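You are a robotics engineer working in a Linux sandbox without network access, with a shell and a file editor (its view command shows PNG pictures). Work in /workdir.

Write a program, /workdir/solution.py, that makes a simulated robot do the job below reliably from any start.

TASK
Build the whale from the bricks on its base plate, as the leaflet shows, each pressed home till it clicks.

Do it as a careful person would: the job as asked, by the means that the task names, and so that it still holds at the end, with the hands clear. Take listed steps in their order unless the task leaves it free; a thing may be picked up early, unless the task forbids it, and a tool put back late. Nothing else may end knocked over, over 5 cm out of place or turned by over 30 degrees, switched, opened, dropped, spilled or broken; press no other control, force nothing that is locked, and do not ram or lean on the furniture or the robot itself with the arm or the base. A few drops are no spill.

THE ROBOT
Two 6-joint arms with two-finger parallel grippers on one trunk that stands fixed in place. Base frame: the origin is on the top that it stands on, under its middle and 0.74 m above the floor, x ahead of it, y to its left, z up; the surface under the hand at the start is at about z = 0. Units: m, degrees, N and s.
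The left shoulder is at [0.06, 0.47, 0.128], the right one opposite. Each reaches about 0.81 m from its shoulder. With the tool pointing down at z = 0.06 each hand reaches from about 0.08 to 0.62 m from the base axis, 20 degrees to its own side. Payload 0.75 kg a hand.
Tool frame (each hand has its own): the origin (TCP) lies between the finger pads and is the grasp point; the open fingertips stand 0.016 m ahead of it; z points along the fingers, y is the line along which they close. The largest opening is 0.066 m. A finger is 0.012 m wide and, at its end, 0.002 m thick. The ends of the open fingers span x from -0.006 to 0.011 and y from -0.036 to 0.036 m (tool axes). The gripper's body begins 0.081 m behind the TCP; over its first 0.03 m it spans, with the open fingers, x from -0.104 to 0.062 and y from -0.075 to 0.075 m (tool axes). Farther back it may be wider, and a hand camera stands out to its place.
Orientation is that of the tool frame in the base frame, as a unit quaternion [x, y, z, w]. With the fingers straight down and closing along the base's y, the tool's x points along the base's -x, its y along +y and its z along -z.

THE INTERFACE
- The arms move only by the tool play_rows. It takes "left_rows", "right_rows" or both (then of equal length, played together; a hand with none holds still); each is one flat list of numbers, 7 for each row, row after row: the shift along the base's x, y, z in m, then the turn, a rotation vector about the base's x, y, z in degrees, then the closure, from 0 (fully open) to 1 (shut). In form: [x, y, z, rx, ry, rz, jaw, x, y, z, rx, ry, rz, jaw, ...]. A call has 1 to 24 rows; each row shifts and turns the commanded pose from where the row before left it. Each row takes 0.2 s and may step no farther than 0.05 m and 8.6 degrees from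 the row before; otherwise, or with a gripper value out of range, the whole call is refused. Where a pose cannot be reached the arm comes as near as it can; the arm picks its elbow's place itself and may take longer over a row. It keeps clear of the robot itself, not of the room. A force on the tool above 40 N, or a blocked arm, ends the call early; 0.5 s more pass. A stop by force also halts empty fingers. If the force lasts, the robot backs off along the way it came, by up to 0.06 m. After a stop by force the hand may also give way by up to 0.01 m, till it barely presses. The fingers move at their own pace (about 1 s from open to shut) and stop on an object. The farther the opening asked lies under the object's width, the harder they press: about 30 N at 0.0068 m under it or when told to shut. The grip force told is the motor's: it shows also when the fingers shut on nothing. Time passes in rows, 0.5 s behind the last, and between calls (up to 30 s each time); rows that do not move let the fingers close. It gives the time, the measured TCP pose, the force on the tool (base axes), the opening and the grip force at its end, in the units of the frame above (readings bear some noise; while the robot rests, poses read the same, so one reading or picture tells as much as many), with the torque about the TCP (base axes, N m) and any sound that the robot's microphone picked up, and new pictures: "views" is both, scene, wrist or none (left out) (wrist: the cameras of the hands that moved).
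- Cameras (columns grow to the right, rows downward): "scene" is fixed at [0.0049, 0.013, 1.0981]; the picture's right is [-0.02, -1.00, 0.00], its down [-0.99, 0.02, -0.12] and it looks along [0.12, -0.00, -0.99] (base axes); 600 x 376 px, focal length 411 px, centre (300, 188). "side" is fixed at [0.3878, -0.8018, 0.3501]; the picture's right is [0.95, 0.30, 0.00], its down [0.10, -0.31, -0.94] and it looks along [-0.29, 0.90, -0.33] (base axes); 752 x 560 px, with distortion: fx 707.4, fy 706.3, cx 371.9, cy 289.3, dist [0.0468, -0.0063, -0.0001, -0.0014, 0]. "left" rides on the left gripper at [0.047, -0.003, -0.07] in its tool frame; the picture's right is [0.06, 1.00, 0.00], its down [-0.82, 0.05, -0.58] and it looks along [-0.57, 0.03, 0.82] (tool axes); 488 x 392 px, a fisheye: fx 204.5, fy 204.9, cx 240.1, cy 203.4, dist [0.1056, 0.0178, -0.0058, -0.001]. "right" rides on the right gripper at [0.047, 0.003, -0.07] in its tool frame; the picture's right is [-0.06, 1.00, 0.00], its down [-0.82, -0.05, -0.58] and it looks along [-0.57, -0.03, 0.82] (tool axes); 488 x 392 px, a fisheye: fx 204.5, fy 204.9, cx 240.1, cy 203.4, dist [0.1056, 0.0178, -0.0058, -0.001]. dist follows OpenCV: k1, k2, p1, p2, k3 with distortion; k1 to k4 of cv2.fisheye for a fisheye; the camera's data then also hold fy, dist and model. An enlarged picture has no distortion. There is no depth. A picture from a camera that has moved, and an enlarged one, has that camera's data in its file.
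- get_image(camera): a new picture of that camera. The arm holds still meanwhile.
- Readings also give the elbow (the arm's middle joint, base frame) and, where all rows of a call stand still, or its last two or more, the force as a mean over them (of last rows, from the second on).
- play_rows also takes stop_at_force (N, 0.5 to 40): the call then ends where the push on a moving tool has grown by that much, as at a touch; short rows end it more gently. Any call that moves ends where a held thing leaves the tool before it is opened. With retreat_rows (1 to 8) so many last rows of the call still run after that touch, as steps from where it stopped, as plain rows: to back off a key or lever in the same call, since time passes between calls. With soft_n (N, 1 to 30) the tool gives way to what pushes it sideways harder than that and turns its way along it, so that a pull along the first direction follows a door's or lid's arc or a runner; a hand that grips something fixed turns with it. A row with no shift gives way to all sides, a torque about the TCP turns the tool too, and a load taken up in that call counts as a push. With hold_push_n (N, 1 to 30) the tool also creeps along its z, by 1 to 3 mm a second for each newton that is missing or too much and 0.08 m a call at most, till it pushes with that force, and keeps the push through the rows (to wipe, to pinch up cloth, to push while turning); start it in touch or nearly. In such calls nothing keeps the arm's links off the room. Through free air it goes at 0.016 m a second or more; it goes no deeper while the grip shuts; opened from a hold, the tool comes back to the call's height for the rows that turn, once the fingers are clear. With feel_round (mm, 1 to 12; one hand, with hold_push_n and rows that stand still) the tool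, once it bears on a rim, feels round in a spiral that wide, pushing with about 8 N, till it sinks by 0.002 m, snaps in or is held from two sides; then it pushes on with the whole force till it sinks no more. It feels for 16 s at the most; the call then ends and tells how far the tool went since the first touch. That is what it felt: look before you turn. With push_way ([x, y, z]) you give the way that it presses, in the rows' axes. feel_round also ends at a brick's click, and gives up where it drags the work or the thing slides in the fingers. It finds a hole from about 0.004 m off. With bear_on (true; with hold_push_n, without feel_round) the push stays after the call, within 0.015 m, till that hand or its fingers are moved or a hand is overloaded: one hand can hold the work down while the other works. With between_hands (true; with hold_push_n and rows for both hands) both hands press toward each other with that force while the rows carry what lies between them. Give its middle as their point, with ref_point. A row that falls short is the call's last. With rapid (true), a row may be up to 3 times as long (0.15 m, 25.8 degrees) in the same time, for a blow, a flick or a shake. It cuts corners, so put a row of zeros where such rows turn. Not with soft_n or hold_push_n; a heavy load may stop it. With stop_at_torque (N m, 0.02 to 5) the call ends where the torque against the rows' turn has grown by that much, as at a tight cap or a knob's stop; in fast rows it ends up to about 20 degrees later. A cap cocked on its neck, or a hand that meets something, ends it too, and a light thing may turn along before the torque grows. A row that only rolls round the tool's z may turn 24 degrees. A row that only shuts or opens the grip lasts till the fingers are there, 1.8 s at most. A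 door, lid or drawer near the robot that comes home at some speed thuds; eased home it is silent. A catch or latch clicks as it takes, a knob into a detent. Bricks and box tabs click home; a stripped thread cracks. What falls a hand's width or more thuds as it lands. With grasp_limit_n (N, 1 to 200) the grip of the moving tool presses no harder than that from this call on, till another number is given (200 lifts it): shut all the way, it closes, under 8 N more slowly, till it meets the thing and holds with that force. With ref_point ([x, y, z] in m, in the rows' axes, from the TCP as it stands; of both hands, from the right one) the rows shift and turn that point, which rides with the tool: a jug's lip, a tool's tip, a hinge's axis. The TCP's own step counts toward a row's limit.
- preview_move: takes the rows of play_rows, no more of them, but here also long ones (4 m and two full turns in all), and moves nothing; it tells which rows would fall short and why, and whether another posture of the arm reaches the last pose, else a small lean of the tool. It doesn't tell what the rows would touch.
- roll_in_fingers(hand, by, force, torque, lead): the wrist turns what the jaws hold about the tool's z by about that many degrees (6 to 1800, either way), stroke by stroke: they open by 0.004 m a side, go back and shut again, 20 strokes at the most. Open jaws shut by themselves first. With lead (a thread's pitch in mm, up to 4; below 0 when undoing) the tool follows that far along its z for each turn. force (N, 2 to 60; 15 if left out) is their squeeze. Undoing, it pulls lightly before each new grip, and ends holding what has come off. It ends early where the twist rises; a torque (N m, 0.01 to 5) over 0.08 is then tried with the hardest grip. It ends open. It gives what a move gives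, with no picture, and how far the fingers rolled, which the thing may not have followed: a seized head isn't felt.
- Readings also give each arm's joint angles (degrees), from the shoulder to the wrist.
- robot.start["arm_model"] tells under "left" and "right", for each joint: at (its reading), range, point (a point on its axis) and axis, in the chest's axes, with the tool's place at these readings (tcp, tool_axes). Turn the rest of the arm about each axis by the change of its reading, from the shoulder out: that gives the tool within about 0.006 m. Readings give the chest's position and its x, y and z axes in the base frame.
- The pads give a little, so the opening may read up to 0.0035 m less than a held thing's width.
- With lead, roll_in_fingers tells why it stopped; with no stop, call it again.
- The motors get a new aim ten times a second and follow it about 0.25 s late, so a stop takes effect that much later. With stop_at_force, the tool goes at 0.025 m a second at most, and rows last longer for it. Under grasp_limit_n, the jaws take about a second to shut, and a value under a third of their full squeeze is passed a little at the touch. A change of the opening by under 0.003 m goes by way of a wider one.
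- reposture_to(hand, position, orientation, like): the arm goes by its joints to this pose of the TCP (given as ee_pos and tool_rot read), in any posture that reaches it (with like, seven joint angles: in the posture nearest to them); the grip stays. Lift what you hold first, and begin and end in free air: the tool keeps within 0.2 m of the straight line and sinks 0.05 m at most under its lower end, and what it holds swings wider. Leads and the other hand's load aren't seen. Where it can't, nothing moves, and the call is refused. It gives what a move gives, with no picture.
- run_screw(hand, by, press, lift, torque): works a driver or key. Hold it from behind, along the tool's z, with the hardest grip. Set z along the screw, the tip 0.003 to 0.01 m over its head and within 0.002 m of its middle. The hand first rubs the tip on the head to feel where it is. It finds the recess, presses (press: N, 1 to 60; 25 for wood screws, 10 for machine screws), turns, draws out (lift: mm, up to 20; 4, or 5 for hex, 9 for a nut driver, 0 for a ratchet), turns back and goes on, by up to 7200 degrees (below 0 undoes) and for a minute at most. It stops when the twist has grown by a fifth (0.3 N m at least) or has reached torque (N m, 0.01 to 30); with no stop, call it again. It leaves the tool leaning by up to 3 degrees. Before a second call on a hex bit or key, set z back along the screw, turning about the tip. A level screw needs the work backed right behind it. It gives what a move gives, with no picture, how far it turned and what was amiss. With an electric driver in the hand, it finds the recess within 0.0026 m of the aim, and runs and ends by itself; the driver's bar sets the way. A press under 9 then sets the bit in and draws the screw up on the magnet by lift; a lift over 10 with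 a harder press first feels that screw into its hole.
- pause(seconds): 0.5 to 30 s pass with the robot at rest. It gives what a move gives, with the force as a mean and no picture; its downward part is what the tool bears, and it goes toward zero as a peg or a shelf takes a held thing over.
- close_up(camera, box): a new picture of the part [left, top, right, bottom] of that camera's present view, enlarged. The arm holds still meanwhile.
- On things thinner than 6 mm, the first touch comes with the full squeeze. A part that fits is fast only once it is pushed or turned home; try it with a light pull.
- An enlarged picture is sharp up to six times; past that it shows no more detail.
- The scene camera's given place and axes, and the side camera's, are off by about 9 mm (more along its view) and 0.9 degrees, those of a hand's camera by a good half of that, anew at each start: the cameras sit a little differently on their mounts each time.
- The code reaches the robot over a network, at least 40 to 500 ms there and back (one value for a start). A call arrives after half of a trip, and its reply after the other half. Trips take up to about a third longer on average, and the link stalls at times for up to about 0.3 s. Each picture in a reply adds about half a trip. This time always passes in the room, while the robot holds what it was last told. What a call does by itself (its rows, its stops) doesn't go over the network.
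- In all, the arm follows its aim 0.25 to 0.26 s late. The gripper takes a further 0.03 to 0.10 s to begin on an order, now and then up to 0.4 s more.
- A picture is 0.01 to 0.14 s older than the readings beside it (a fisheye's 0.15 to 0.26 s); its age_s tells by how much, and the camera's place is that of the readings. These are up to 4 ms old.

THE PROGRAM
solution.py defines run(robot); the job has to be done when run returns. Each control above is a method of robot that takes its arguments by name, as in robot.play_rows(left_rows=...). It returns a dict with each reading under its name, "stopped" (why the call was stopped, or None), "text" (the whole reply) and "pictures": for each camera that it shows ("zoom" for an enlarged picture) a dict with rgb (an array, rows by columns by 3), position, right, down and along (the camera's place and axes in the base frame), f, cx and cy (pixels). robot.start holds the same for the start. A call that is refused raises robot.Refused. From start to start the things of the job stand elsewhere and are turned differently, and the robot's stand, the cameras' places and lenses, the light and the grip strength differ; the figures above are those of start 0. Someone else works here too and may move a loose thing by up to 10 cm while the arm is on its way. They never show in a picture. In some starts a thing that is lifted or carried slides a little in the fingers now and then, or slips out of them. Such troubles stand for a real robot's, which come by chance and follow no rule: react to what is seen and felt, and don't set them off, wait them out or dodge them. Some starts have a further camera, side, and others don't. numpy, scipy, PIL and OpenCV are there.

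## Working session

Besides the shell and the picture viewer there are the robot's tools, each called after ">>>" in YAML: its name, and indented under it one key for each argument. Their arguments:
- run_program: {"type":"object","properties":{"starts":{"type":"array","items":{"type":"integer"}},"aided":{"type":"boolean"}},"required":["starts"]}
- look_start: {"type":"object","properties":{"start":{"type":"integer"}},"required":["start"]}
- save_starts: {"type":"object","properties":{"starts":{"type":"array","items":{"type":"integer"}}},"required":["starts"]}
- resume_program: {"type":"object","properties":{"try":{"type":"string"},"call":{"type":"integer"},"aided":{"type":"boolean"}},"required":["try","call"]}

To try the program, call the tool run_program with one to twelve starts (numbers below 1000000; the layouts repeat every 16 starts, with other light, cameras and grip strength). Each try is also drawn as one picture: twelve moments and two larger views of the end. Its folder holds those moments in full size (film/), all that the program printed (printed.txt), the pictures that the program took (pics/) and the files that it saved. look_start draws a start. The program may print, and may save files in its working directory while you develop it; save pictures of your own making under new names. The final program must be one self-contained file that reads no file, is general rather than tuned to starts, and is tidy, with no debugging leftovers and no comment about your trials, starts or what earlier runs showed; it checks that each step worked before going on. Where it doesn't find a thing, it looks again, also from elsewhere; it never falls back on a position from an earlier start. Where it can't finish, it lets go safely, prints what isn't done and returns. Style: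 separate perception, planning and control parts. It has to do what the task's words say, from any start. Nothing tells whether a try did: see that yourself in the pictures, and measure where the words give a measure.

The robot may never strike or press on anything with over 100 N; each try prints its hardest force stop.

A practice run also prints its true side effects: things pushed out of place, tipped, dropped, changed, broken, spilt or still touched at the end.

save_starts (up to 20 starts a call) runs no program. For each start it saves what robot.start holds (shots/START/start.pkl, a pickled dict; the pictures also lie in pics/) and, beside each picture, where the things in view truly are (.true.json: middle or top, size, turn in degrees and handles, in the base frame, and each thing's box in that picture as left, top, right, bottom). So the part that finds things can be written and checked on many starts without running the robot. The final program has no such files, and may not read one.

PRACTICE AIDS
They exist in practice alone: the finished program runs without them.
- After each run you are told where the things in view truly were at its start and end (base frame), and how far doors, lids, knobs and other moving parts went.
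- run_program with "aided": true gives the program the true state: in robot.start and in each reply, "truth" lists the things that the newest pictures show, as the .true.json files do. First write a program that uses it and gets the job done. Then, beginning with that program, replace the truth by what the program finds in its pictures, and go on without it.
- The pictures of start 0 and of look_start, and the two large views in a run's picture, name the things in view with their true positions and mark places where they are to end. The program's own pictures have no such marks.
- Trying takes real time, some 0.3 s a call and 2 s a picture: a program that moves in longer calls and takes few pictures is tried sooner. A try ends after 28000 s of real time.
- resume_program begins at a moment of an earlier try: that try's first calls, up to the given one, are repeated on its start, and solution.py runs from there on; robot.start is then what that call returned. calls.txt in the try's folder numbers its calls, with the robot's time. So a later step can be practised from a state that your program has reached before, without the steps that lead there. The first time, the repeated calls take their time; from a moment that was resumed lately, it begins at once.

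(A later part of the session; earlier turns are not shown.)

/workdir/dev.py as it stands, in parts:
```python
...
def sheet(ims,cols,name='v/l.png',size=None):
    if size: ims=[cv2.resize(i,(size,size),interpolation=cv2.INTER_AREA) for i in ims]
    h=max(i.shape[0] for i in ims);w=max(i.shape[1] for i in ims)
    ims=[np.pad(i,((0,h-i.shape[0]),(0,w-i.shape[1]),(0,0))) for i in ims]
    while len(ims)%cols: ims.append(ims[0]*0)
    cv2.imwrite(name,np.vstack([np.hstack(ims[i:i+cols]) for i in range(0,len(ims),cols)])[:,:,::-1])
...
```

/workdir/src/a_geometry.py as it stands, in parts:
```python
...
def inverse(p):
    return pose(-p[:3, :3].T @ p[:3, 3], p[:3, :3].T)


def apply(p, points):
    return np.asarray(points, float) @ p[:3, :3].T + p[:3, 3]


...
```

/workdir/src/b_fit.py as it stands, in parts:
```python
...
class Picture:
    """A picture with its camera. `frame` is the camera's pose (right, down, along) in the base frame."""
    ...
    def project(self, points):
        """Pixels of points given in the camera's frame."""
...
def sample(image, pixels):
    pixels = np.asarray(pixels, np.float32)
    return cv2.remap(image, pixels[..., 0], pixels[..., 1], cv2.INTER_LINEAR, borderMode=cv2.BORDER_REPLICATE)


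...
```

>>> run_program:
  starts: [16,18,20,21,22,24,26,28,29,31]
  aided: true

```text
start 16: the program ran to its end; ended at 16 s after 29 calls; force stops 0; side effects: none; picture: runs/017_start16/film.png
truly, at the start (base frame, m): light green base plate middle [0.243, 0.08, 0.013], turned -110.0 degrees; white two-by-four brick middle [0.048, 0.12, 0.012], turned -106.0 degrees; white two-by-three brick middle [0.362, 0.142, 0.02], turned 29.0 degrees; grey two-by-six building plate middle [0.086, -0.153, 0.005], turned -95.0 degrees; red two-by-two building plate middle [0.339, -0.309, 0.013], turned -118.0 degrees; blue two-by-four building plate middle [-0.009, 0.251, 0.005], turned -97.0 degrees; blue two-by-four brick middle [0.364, -0.056, 0.02], turned 171.0 degrees; blue two-by-two sloped brick middle [0.228, 0.469, 0.012], turned -90.0 degrees; blue two-by-two brick middle [0.184, -0.264, 0.02], turned -57.0 degrees; grey two-by-four building plate middle [0.218, 0.29, 0.013], turned -92.0 degrees; blue two-by-two sloped brick middle [0.374, 0.296, 0.02], turned -88.0 degrees; light blue round brick middle [0.062, 0.198, 0.012], turned -91.0 degrees; white round plate middle [0.118, -0.012, 0.005], turned 130.0 degrees; building board middle [0.285, 0.02, 0.007], turned -90.0 degrees; whale leaflet middle [0.557, 0.017, 0.133], turned -89.0 degrees
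truly, at the end (base frame, m): light green base plate middle [0.243, 0.08, 0.013], turned -110.0 degrees; white two-by-four brick middle [0.048, 0.12, 0.012], turned -106.0 degrees; white two-by-three brick middle [0.362, 0.142, 0.02], turned 29.0 degrees; grey two-by-six building plate middle [0.086, -0.153, 0.005], turned -95.0 degrees; red two-by-two building plate middle [0.339, -0.309, 0.013], turned -118.0 degrees; blue two-by-four building plate middle [-0.009, 0.251, 0.005], turned -97.0 degrees; blue two-by-four brick middle [0.364, -0.056, 0.02], turned 171.0 degrees; blue two-by-two sloped brick middle [0.228, 0.469, 0.012], turned -90.0 degrees; blue two-by-two brick middle [0.184, -0.264, 0.02], turned -57.0 degrees; grey two-by-four building plate middle [0.218, 0.29, 0.013], turned -92.0 degrees; blue two-by-two sloped brick middle [0.374, 0.296, 0.02], turned -88.0 degrees; light blue round brick middle [0.062, 0.198, 0.012], turned -91.0 degrees; white round plate middle [0.118, -0.012, 0.005], turned 130.0 degrees; building board middle [0.285, 0.02, 0.007], turned -90.0 degrees; whale leaflet middle [0.557, 0.017, 0.133], turned -89.0 degrees
fingers 0.9778981530973301 [-0.07 -4.77 -3.8 ] [-0.14 -0.05  0.  ]
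14 (376, 600, 3)

start 18: the program ran to its end; ended at 16 s after 29 calls; force stops 0; side effects: none; picture: runs/017_start18/film.png
truly, at the start (base frame, m): light green base plate middle [0.304, 0.008, 0.013], turned 175.0 degrees; white two-by-four brick middle [0.121, 0.157, 0.012], turned 130.0 degrees; white two-by-three brick middle [0.358, 0.122, 0.02], turned 169.0 degrees; grey two-by-six building plate middle [0.14, -0.087, 0.005], turned -146.0 degrees; red two-by-two building plate middle [0.18, 0.003, 0.005], turned -161.0 degrees; blue two-by-four building plate middle [0.363, 0.479, 0.005], turned 8.0 degrees; blue two-by-four brick middle [0.093, -0.245, 0.012], turned -120.0 degrees; blue two-by-two sloped brick middle [0.169, 0.373, 0.012], turned -115.0 degrees; blue two-by-two brick middle [0.317, -0.313, 0.02], turned 30.0 degrees; grey two-by-four building plate middle [0.268, 0.155, 0.013], turned -154.0 degrees; blue two-by-two sloped brick middle [0.405, 0.371, 0.02], turned -152.0 degrees; light blue round brick middle [0.414, 0.186, 0.02], turned -172.0 degrees; white round plate middle [0.405, -0.291, 0.013], turned 135.0 degrees; building board middle [0.335, 0.02, 0.007], turned -90.0 degrees; whale leaflet middle [0.599, 0.012, 0.133], turned -92.0 degrees
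truly, at the end (base frame, m): light green base plate middle [0.304, 0.008, 0.013], turned 175.0 degrees; white two-by-four brick middle [0.121, 0.157, 0.012], turned 130.0 degrees; white two-by-three brick middle [0.358, 0.122, 0.02], turned 169.0 degrees; grey two-by-six building plate middle [0.14, -0.087, 0.005], turned -146.0 degrees; red two-by-two building plate middle [0.18, 0.003, 0.005], turned -161.0 degrees; blue two-by-four building plate middle [0.363, 0.479, 0.005], turned 8.0 degrees; blue two-by-four brick middle [0.093, -0.245, 0.012], turned -120.0 degrees; blue two-by-two sloped brick middle [0.169, 0.373, 0.012], turned -115.0 degrees; blue two-by-two brick middle [0.317, -0.313, 0.02], turned 30.0 degrees; grey two-by-four building plate middle [0.268, 0.155, 0.013], turned -154.0 degrees; blue two-by-two sloped brick middle [0.405, 0.371, 0.02], turned -152.0 degrees; light blue round brick middle [0.414, 0.186, 0.02], turned -172.0 degrees; white round plate middle [0.405, -0.291, 0.013], turned 135.0 degrees; building board middle [0.335, 0.02, 0.007], turned -90.0 degrees; whale leaflet middle [0.599, 0.012, 0.133], turned -92.0 degrees
fingers 0.9676861836179241 [ 0.72 -4.31  0.09] [-0.14  0.03  0.43]
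14 (376, 600, 3)

start 20: the program ran to its end; ended at 18 s after 31 calls; force stops 0; side effects: none; picture: runs/017_start20/film.png
truly, at the start (base frame, m): light green base plate middle [0.228, -0.015, 0.013], turned 100.0 degrees; white two-by-four brick middle [0.329, 0.316, 0.02], turned -124.0 degrees; white two-by-three brick middle [0.229, 0.295, 0.02], turned -163.0 degrees; grey two-by-six building plate middle [0.364, 0.001, 0.013], turned 100.0 degrees; red two-by-two building plate middle [0.223, -0.335, 0.013], turned -36.0 degrees; blue two-by-four building plate middle [0.012, 0.188, 0.005], turned 126.0 degrees; blue two-by-four brick middle [0.274, -0.185, 0.02], turned -120.0 degrees; blue two-by-two sloped brick middle [0.268, 0.496, 0.012], turned -74.0 degrees; blue two-by-two brick middle [0.199, -0.14, 0.02], turned -24.0 degrees; grey two-by-four building plate middle [0.382, 0.163, 0.013], turned 123.0 degrees; blue two-by-two sloped brick middle [0.109, 0.084, 0.012], turned 69.0 degrees; light blue round brick middle [0.291, 0.114, 0.02], turned 33.0 degrees; white round plate middle [0.106, -0.079, 0.005], turned 54.0 degrees; building board middle [0.289, 0.003, 0.007], turned -90.0 degrees; whale leaflet middle [0.54, 0.043, 0.133], turned -90.0 degrees
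truly, at the end (base frame, m): light green base plate middle [0.228, -0.015, 0.013], turned 100.0 degrees; white two-by-four brick middle [0.329, 0.316, 0.02], turned -124.0 degrees; white two-by-three brick middle [0.229, 0.295, 0.02], turned -163.0 degrees; grey two-by-six building plate middle [0.364, 0.001, 0.013], turned 100.0 degrees; red two-by-two building plate middle [0.223, -0.335, 0.013], turned -36.0 degrees; blue two-by-four building plate middle [0.012, 0.188, 0.005], turned 126.0 degrees; blue two-by-four brick middle [0.274, -0.185, 0.02], turned -120.0 degrees; blue two-by-two sloped brick middle [0.268, 0.496, 0.012], turned -74.0 degrees; blue two-by-two brick middle [0.199, -0.14, 0.02], turned -24.0 degrees; grey two-by-four building plate middle [0.382, 0.163, 0.013], turned 123.0 degrees; blue two-by-two sloped brick middle [0.109, 0.084, 0.012], turned 69.0 degrees; light blue round brick middle [0.291, 0.114, 0.02], turned 33.0 degrees; white round plate middle [0.106, -0.079, 0.005], turned 54.0 degrees; building board middle [0.289, 0.003, 0.007], turned -90.0 degrees; whale leaflet middle [0.54, 0.043, 0.133], turned -90.0 degrees
fingers 0.9682426123053144 [-7.92  1.23  2.43] [ 0.2  -0.11 -0.36]
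16 (376, 600, 3)

start 21: the program ran to its end; ended at 13 s after 27 calls; force stops 0; side effects: none; picture: runs/017_start21/film.png
truly, at the start (base frame, m): light green base plate middle [0.374, -0.121, 0.013], turned 57.0 degrees; white two-by-four brick middle [0.394, 0.16, 0.02], turned -1.0 degrees; white two-by-three brick middle [0.36, 0.279, 0.02], turned -117.0 degrees; grey two-by-six building plate middle [0.162, -0.348, 0.005], turned -118.0 degrees; red two-by-two building plate middle [0.136, 0.002, 0.005], turned 106.0 degrees; blue two-by-four building plate middle [0.247, 0.067, 0.013], turned -2.0 degrees; blue two-by-four brick middle [0.353, -0.399, 0.02], turned 159.0 degrees; blue two-by-two sloped brick middle [0.164, 0.189, 0.012], turned 52.0 degrees; blue two-by-two brick middle [0.092, -0.181, 0.012], turned 95.0 degrees; grey two-by-four building plate middle [0.235, 0.396, 0.005], turned 166.0 degrees; blue two-by-two sloped brick middle [0.26, 0.136, 0.02], turned 10.0 degrees; light blue round brick middle [0.33, 0.048, 0.02], turned -90.0 degrees; white round plate middle [0.283, -0.333, 0.013], turned -141.0 degrees; building board middle [0.335, -0.08, 0.007], turned -90.0 degrees; whale leaflet middle [0.614, -0.084, 0.133], turned -89.0 degrees
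truly, at the end (base frame, m): light green base plate middle [0.374, -0.121, 0.013], turned 57.0 degrees; white two-by-four brick middle [0.394, 0.16, 0.02], turned -1.0 degrees; white two-by-three brick middle [0.36, 0.279, 0.02], turned -117.0 degrees; grey two-by-six building plate middle [0.162, -0.348, 0.005], turned -118.0 degrees; red two-by-two building plate middle [0.136, 0.002, 0.005], turned 106.0 degrees; blue two-by-four building plate middle [0.247, 0.067, 0.013], turned -2.0 degrees; blue two-by-four brick middle [0.353, -0.399, 0.02], turned 159.0 degrees; blue two-by-two sloped brick middle [0.164, 0.189, 0.012], turned 52.0 degrees; blue two-by-two brick middle [0.092, -0.181, 0.012], turned 95.0 degrees; grey two-by-four building plate middle [0.235, 0.396, 0.005], turned 166.0 degrees; blue two-by-two sloped brick middle [0.26, 0.136, 0.02], turned 10.0 degrees; light blue round brick middle [0.33, 0.048, 0.02], turned -90.0 degrees; white round plate middle [0.283, -0.333, 0.013], turned -141.0 degrees; building board middle [0.335, -0.08, 0.007], turned -90.0 degrees; whale leaflet middle [0.614, -0.084, 0.133], turned -89.0 degrees
fingers 0.854197313524249 [-0.09 -3.65 -1.59] [-0.16 -0.12  0.14]
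12 (376, 600, 3)

start 22: the program ran to its end; ended at 16 s after 28 calls; force stops 0; side effects: none; picture: runs/017_start22/film.png
truly, at the start (base frame, m): light green base plate middle [0.3, -0.035, 0.013], turned -132.0 degrees; white two-by-four brick middle [0.391, 0.239, 0.02], turned 85.0 degrees; white two-by-three brick middle [0.333, 0.336, 0.02], turned 39.0 degrees; grey two-by-six building plate middle [0.325, -0.334, 0.013], turned -66.0 degrees; red two-by-two building plate middle [0.113, 0.018, 0.005], turned 35.0 degrees; blue two-by-four building plate middle [0.18, 0.051, 0.013], turned -91.0 degrees; blue two-by-four brick middle [0.179, -0.347, 0.02], turned -95.0 degrees; blue two-by-two sloped brick middle [0.254, 0.437, 0.012], turned 4.0 degrees; blue two-by-two brick middle [0.253, -0.196, 0.02], turned 25.0 degrees; grey two-by-four building plate middle [0.338, 0.156, 0.013], turned 61.0 degrees; blue two-by-two sloped brick middle [0.026, 0.232, 0.012], turned -47.0 degrees; light blue round brick middle [0.035, 0.075, 0.012], turned -90.0 degrees; white round plate middle [0.38, -0.211, 0.013], turned 83.0 degrees; building board middle [0.285, -0.03, 0.007], turned -90.0 degrees; whale leaflet middle [0.546, -0.033, 0.133], turned -92.0 degrees
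truly, at the end (base frame, m): light green base plate middle [0.3, -0.035, 0.013], turned -132.0 degrees; white two-by-four brick middle [0.391, 0.239, 0.02], turned 85.0 degrees; white two-by-three brick middle [0.333, 0.336, 0.02], turned 39.0 degrees; grey two-by-six building plate middle [0.325, -0.334, 0.013], turned -66.0 degrees; red two-by-two building plate middle [0.113, 0.018, 0.005], turned 35.0 degrees; blue two-by-four building plate middle [0.18, 0.051, 0.013], turned -91.0 degrees; blue two-by-four brick middle [0.179, -0.347, 0.02], turned -95.0 degrees; blue two-by-two sloped brick middle [0.254, 0.437, 0.012], turned 4.0 degrees; blue two-by-two brick middle [0.253, -0.196, 0.02], turned 25.0 degrees; grey two-by-four building plate middle [0.338, 0.156, 0.013], turned 61.0 degrees; blue two-by-two sloped brick middle [0.026, 0.232, 0.012], turned -47.0 degrees; light blue round brick middle [0.035, 0.075, 0.012], turned -90.0 degrees; white round plate middle [0.38, -0.211, 0.013], turned 83.0 degrees; building board middle [0.285, -0.03, 0.007], turned -90.0 degrees; whale leaflet middle [0.546, -0.033, 0.133], turned -92.0 degrees
fingers 0.9470809516800613 [-2.04  2.68 -6.59] [ 0.47  0.   -0.26]
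13 (376, 600, 3)

start 24: the program ran to its end; ended at 16 s after 29 calls; force stops 0; side effects: none; picture: runs/017_start24/film.png
truly, at the start (base frame, m): light green base plate middle [0.273, -0.027, 0.013], turned -103.0 degrees; white two-by-four brick middle [0.354, 0.139, 0.02], turned 173.0 degrees; white two-by-three brick middle [0.155, 0.104, 0.012], turned -118.0 degrees; grey two-by-six building plate middle [0.393, -0.27, 0.013], turned 67.0 degrees; red two-by-two building plate middle [0.412, -0.09, 0.013], turned 180.0 degrees; blue two-by-four building plate middle [0.38, 0.476, 0.005], turned 10.0 degrees; blue two-by-four brick middle [0.421, -0.171, 0.02], turned -28.0 degrees; blue two-by-two sloped brick middle [0.206, 0.465, 0.012], turned -179.0 degrees; blue two-by-two brick middle [0.259, -0.297, 0.02], turned -134.0 degrees; grey two-by-four building plate middle [0.406, 0.24, 0.013], turned -112.0 degrees; blue two-by-two sloped brick middle [0.239, 0.141, 0.02], turned 66.0 degrees; light blue round brick middle [0.145, 0.205, 0.012], turned 96.0 degrees; white round plate middle [0.406, -0.038, 0.013], turned 76.0 degrees; building board middle [0.335, 0.02, 0.007], turned -90.0 degrees; whale leaflet middle [0.612, 0.049, 0.133], turned -90.0 degrees
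truly, at the end (base frame, m): light green base plate middle [0.273, -0.027, 0.013], turned -103.0 degrees; white two-by-four brick middle [0.354, 0.139, 0.02], turned 173.0 degrees; white two-by-three brick middle [0.155, 0.104, 0.012], turned -118.0 degrees; grey two-by-six building plate middle [0.393, -0.27, 0.013], turned 67.0 degrees; red two-by-two building plate middle [0.412, -0.09, 0.013], turned 180.0 degrees; blue two-by-four building plate middle [0.38, 0.476, 0.005], turned 10.0 degrees; blue two-by-four brick middle [0.421, -0.171, 0.02], turned -28.0 degrees; blue two-by-two sloped brick middle [0.206, 0.465, 0.012], turned -179.0 degrees; blue two-by-two brick middle [0.259, -0.297, 0.02], turned -134.0 degrees; grey two-by-four building plate middle [0.406, 0.24, 0.013], turned -112.0 degrees; blue two-by-two sloped brick middle [0.239, 0.141, 0.02], turned 66.0 degrees; light blue round brick middle [0.145, 0.205, 0.012], turned 96.0 degrees; white round plate middle [0.406, -0.038, 0.013], turned 76.0 degrees; building board middle [0.335, 0.02, 0.007], turned -90.0 degrees; whale leaflet middle [0.612, 0.049, 0.133], turned -90.0 degrees
fingers 0.978811452748454 [-2.69  0.38  5.86] [ 0.16  0.01 -0.21]
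14 (376, 600, 3)

start 26: the program ran to its end; ended at 15 s after 28 calls; force stops 0; side effects: none; picture: runs/017_start26/film.png
truly, at the start (base frame, m): light green base plate middle [0.327, 0.107, 0.013], turned -174.0 degrees; white two-by-four brick middle [0.242, 0.02, 0.02], turned -178.0 degrees; white two-by-three brick middle [0.252, 0.466, 0.012], turned -42.0 degrees; grey two-by-six building plate middle [0.272, -0.063, 0.013], turned 3.0 degrees; red two-by-two building plate middle [0.351, -0.045, 0.013], turned -95.0 degrees; blue two-by-four building plate middle [0.357, 0.207, 0.013], turned -28.0 degrees; blue two-by-four brick middle [0.423, -0.266, 0.02], turned 5.0 degrees; blue two-by-two sloped brick middle [0.26, 0.306, 0.02], turned 105.0 degrees; blue two-by-two brick middle [0.353, -0.149, 0.02], turned -123.0 degrees; grey two-by-four building plate middle [0.419, 0.356, 0.013], turned -44.0 degrees; blue two-by-two sloped brick middle [0.385, 0.459, 0.012], turned 149.0 degrees; light blue round brick middle [0.108, 0.129, 0.012], turned 54.0 degrees; white round plate middle [0.304, -0.292, 0.013], turned -1.0 degrees; building board middle [0.339, 0.003, 0.007], turned -91.0 degrees; whale leaflet middle [0.605, 0.018, 0.133], turned -89.0 degrees
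truly, at the end (base frame, m): light green base plate middle [0.327, 0.107, 0.013], turned -174.0 degrees; white two-by-four brick middle [0.242, 0.02, 0.02], turned -178.0 degrees; white two-by-three brick middle [0.252, 0.466, 0.012], turned -42.0 degrees; grey two-by-six building plate middle [0.272, -0.063, 0.013], turned 3.0 degrees; red two-by-two building plate middle [0.351, -0.045, 0.013], turned -95.0 degrees; blue two-by-four building plate middle [0.357, 0.207, 0.013], turned -28.0 degrees; blue two-by-four brick middle [0.423, -0.266, 0.02], turned 5.0 degrees; blue two-by-two sloped brick middle [0.26, 0.306, 0.02], turned 105.0 degrees; blue two-by-two brick middle [0.353, -0.149, 0.02], turned -123.0 degrees; grey two-by-four building plate middle [0.419, 0.356, 0.013], turned -44.0 degrees; blue two-by-two sloped brick middle [0.385, 0.459, 0.012], turned 149.0 degrees; light blue round brick middle [0.108, 0.129, 0.012], turned 54.0 degrees; white round plate middle [0.304, -0.292, 0.013], turned -1.0 degrees; building board middle [0.339, 0.003, 0.007], turned -91.0 degrees; whale leaflet middle [0.605, 0.018, 0.133], turned -89.0 degrees
fingers 0.9657954574552673 [-6.43 -2.89  6.34] [ 0.16 -0.01 -0.28]
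13 (376, 600, 3)

start 28: the program ran to its end; ended at 26 s after 28 calls; force stops 0; side effects: none; picture: runs/017_start28/film.png
truly, at the start (base frame, m): light green base plate middle [0.356, 0.009, 0.013], turned -84.0 degrees; white two-by-four brick middle [0.348, 0.184, 0.02], turned -51.0 degrees; white two-by-three brick middle [0.241, 0.358, 0.02], turned -108.0 degrees; grey two-by-six building plate middle [0.161, 0.004, 0.005], turned 74.0 degrees; red two-by-two building plate middle [0.128, 0.118, 0.005], turned 36.0 degrees; blue two-by-four building plate middle [0.26, 0.282, 0.013], turned -78.0 degrees; blue two-by-four brick middle [0.45, -0.11, 0.02], turned 77.0 degrees; blue two-by-two sloped brick middle [0.363, 0.428, 0.02], turned 69.0 degrees; blue two-by-two brick middle [0.425, -0.188, 0.02], turned 85.0 degrees; grey two-by-four building plate middle [0.07, 0.23, 0.005], turned 41.0 degrees; blue two-by-two sloped brick middle [0.153, 0.19, 0.012], turned -68.0 degrees; light blue round brick middle [0.417, 0.223, 0.02], turned 134.0 degrees; white round plate middle [0.213, -0.165, 0.015], turned 41.0 degrees; building board middle [0.342, 0.054, 0.007], turned -89.0 degrees; whale leaflet middle [0.612, 0.09, 0.133], turned -87.0 degrees
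truly, at the end (base frame, m): light green base plate middle [0.356, 0.009, 0.013], turned -84.0 degrees; white two-by-four brick middle [0.348, 0.184, 0.02], turned -51.0 degrees; white two-by-three brick middle [0.241, 0.358, 0.02], turned -108.0 degrees; grey two-by-six building plate middle [0.161, 0.004, 0.005], turned 74.0 degrees; red two-by-two building plate middle [0.128, 0.118, 0.005], turned 36.0 degrees; blue two-by-four building plate middle [0.26, 0.282, 0.013], turned -78.0 degrees; blue two-by-four brick middle [0.45, -0.11, 0.02], turned 77.0 degrees; blue two-by-two sloped brick middle [0.363, 0.428, 0.02], turned 69.0 degrees; blue two-by-two brick middle [0.425, -0.188, 0.02], turned 85.0 degrees; grey two-by-four building plate middle [0.07, 0.23, 0.005], turned 41.0 degrees; blue two-by-two sloped brick middle [0.153, 0.19, 0.012], turned -68.0 degrees; light blue round brick middle [0.417, 0.223, 0.02], turned 134.0 degrees; white round plate middle [0.213, -0.165, 0.015], turned 41.0 degrees; building board middle [0.342, 0.054, 0.007], turned -89.0 degrees; whale leaflet middle [0.612, 0.09, 0.133], turned -87.0 degrees
fingers 0.9499232529212049 [ 0.97 -0.74 -5.  ] [-0.01 -0.07  0.19]
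13 (376, 600, 3)

start 29: the program ran to its end; ended at 14 s after 26 calls; force stops 0; side effects: none; picture: runs/017_start29/film.png
truly, at the start (base frame, m): light green base plate middle [0.326, -0.146, 0.013], turned 87.0 degrees; white two-by-four brick middle [0.09, 0.16, 0.012], turned 74.0 degrees; white two-by-three brick middle [0.318, 0.274, 0.02], turned -151.0 degrees; grey two-by-six building plate middle [0.124, -0.235, 0.005], turned 104.0 degrees; red two-by-two building plate middle [0.387, -0.349, 0.013], turned -89.0 degrees; blue two-by-four building plate middle [0.382, 0.41, 0.005], turned -109.0 degrees; blue two-by-four brick middle [0.308, -0.41, 0.02], turned -138.0 degrees; blue two-by-two sloped brick middle [0.261, 0.379, 0.012], turned 46.0 degrees; blue two-by-two brick middle [0.228, -0.038, 0.02], turned -88.0 degrees; grey two-by-four building plate middle [0.393, -0.016, 0.013], turned 64.0 degrees; blue two-by-two sloped brick middle [0.306, 0.215, 0.02], turned -100.0 degrees; light blue round brick middle [0.261, 0.136, 0.02], turned 32.0 degrees; white round plate middle [0.231, -0.435, 0.013], turned 79.0 degrees
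truly, at the end (base frame, m): light green base plate middle [0.326, -0.146, 0.013], turned 87.0 degrees; white two-by-four brick middle [0.09, 0.16, 0.012], turned 74.0 degrees; white two-by-three brick middle [0.318, 0.274, 0.02], turned -151.0 degrees; grey two-by-six building plate middle [0.124, -0.235, 0.005], turned 104.0 degrees; red two-by-two building plate middle [0.387, -0.349, 0.013], turned -89.0 degrees; blue two-by-four building plate middle [0.382, 0.41, 0.005], turned -109.0 degrees; blue two-by-four brick middle [0.308, -0.41, 0.02], turned -138.0 degrees; blue two-by-two sloped brick middle [0.261, 0.379, 0.012], turned 46.0 degrees; blue two-by-two brick middle [0.228, -0.038, 0.02], turned -88.0 degrees; grey two-by-four building plate middle [0.393, -0.016, 0.013], turned 64.0 degrees; blue two-by-two sloped brick middle [0.306, 0.215, 0.02], turned -100.0 degrees; light blue round brick middle [0.261, 0.136, 0.02], turned 32.0 degrees; white round plate middle [0.231, -0.435, 0.013], turned 79.0 degrees; building board middle [0.335, -0.08, 0.007], turned -90.0 degrees; yellow travel box front wall middle [0.111, -0.08, -0.179], turned to 0.0 degrees (shut 90.0, open 0.0); whale leaflet middle [0.599, -0.09, 0.133], turned -91.0 degrees
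truly, parts that move: yellow travel box front wall turns from 90 (shut) to 0 (open) degrees: 0 at the start, 0 to 0 on the way, 0 at the end
fingers 0.664378226634229 [-0.8   0.05 -4.87] [-1.12  0.11 -0.38]
11 (376, 600, 3)

start 31: the program ran to its end; ended at 18 s after 27 calls; force stops 0; side effects: none; picture: runs/017_start31/film.png
truly, at the start (base frame, m): light green base plate middle [0.273, 0.112, 0.013], turned -98.0 degrees; white two-by-four brick middle [0.364, 0.24, 0.02], turned 175.0 degrees; white two-by-three brick middle [0.394, 0.104, 0.02], turned 86.0 degrees; grey two-by-six building plate middle [0.264, -0.211, 0.013], turned 12.0 degrees; red two-by-two building plate middle [0.175, -0.097, 0.013], turned -54.0 degrees; blue two-by-four building plate middle [0.032, 0.169, 0.005], turned 117.0 degrees; blue two-by-four brick middle [0.18, -0.005, 0.02], turned 91.0 degrees; blue two-by-two sloped brick middle [0.326, 0.554, 0.012], turned 57.0 degrees; blue two-by-two brick middle [0.231, -0.287, 0.02], turned 36.0 degrees; grey two-by-four building plate middle [0.239, 0.244, 0.013], turned 17.0 degrees; blue two-by-two sloped brick middle [0.312, -0.054, 0.02], turned -27.0 degrees; light blue round brick middle [0.183, 0.316, 0.02], turned -168.0 degrees; white round plate middle [0.24, -0.042, 0.013], turned -178.0 degrees; whale leaflet middle [0.539, 0.069, 0.133], turned -91.0 degrees; building board middle [0.284, 0.069, 0.007], turned -90.0 degrees
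truly, at the end (base frame, m): light green base plate middle [0.273, 0.112, 0.013], turned -98.0 degrees; white two-by-four brick middle [0.364, 0.24, 0.02], turned 175.0 degrees; white two-by-three brick middle [0.394, 0.104, 0.02], turned 86.0 degrees; grey two-by-six building plate middle [0.264, -0.211, 0.013], turned 12.0 degrees; red two-by-two building plate middle [0.175, -0.097, 0.013], turned -54.0 degrees; blue two-by-four building plate middle [0.032, 0.169, 0.005], turned 117.0 degrees; blue two-by-four brick middle [0.18, -0.005, 0.02], turned 91.0 degrees; blue two-by-two sloped brick middle [0.326, 0.554, 0.012], turned 57.0 degrees; blue two-by-two brick middle [0.231, -0.287, 0.02], turned 36.0 degrees; grey two-by-four building plate middle [0.239, 0.244, 0.013], turned 17.0 degrees; blue two-by-two sloped brick middle [0.312, -0.054, 0.02], turned -27.0 degrees; light blue round brick middle [0.183, 0.316, 0.02], turned -168.0 degrees; white round plate middle [0.24, -0.042, 0.013], turned -178.0 degrees; building board middle [0.284, 0.069, 0.007], turned -90.0 degrees; whale leaflet middle [0.539, 0.069, 0.133], turned -91.0 degrees
fingers 0.9749813731775054 [-8.63 -1.37  8.32] [-0.27  0.05  0.  ]
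12 (376, 600, 3)
```

```bash
cd /workdir
cat >> dev.py <<'EOF'
def mosaic(L):
    d=dict(L['scene']);z=4
    im=cv2.resize(d['rgb'],None,fx=z,fy=z,interpolation=cv2.INTER_CUBIC)
    for b,t in L['tiles']: im[b[1]*z:b[3]*z,b[0]*z:b[2]*z]=t['rgb']
    d.update(rgb=im,f=d['f']*z,cx=d['cx']*z,cy=d['cy']*z)
    return Picture(d)
EOF
cat > t8.py <<'EOF'
from dev import *
ims=[]
for k in (24,28,29,20):
    L=pickle.load(open(f'runs/017_start{k}/log.pkl','rb'));p=mosaic(L)
    b,t=L['tiles'][3];print(b,t['f'],t['cx'],t['cy'],p.focal,p.centre+.5-np.array(b[:2])*4,t['rgb'].mean(),L['scene']['rgb'][b[1]:b[3],b[0]:b[2]].mean())
    X,Y=np.meshgrid(np.arange(.56,-.06,-.001),np.arange(.62,-.52,-.001),indexing='ij')
    ims.append(sample(p.rgb,p.project(apply(inverse(p.frame),np.dstack([X,Y,X*0+.015])))))
sheet(ims,2)
EOF
python t8.py
```

```text
[150, 94, 300, 188] 1996.3 600.0 376.0 [1996.4 1996.4] [600. 376.] 126.40009013002364 126.93326241134751
[150, 94, 300, 188] 1712.9 600.0 376.0 [1712.8 1712.8] [600. 376.] 102.8916341607565 90.41262411347518
[150, 0, 300, 94] 1310.2 600.0 752.0 [1310. 1310.] [600. 752.] 171.6479314420804 142.62851063829788
[0, 282, 150, 376] 2066.1 1200.0 -376.0 [2066. 2066.] [1200. -376.] 53.54753250591016 53.08070921985816
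```

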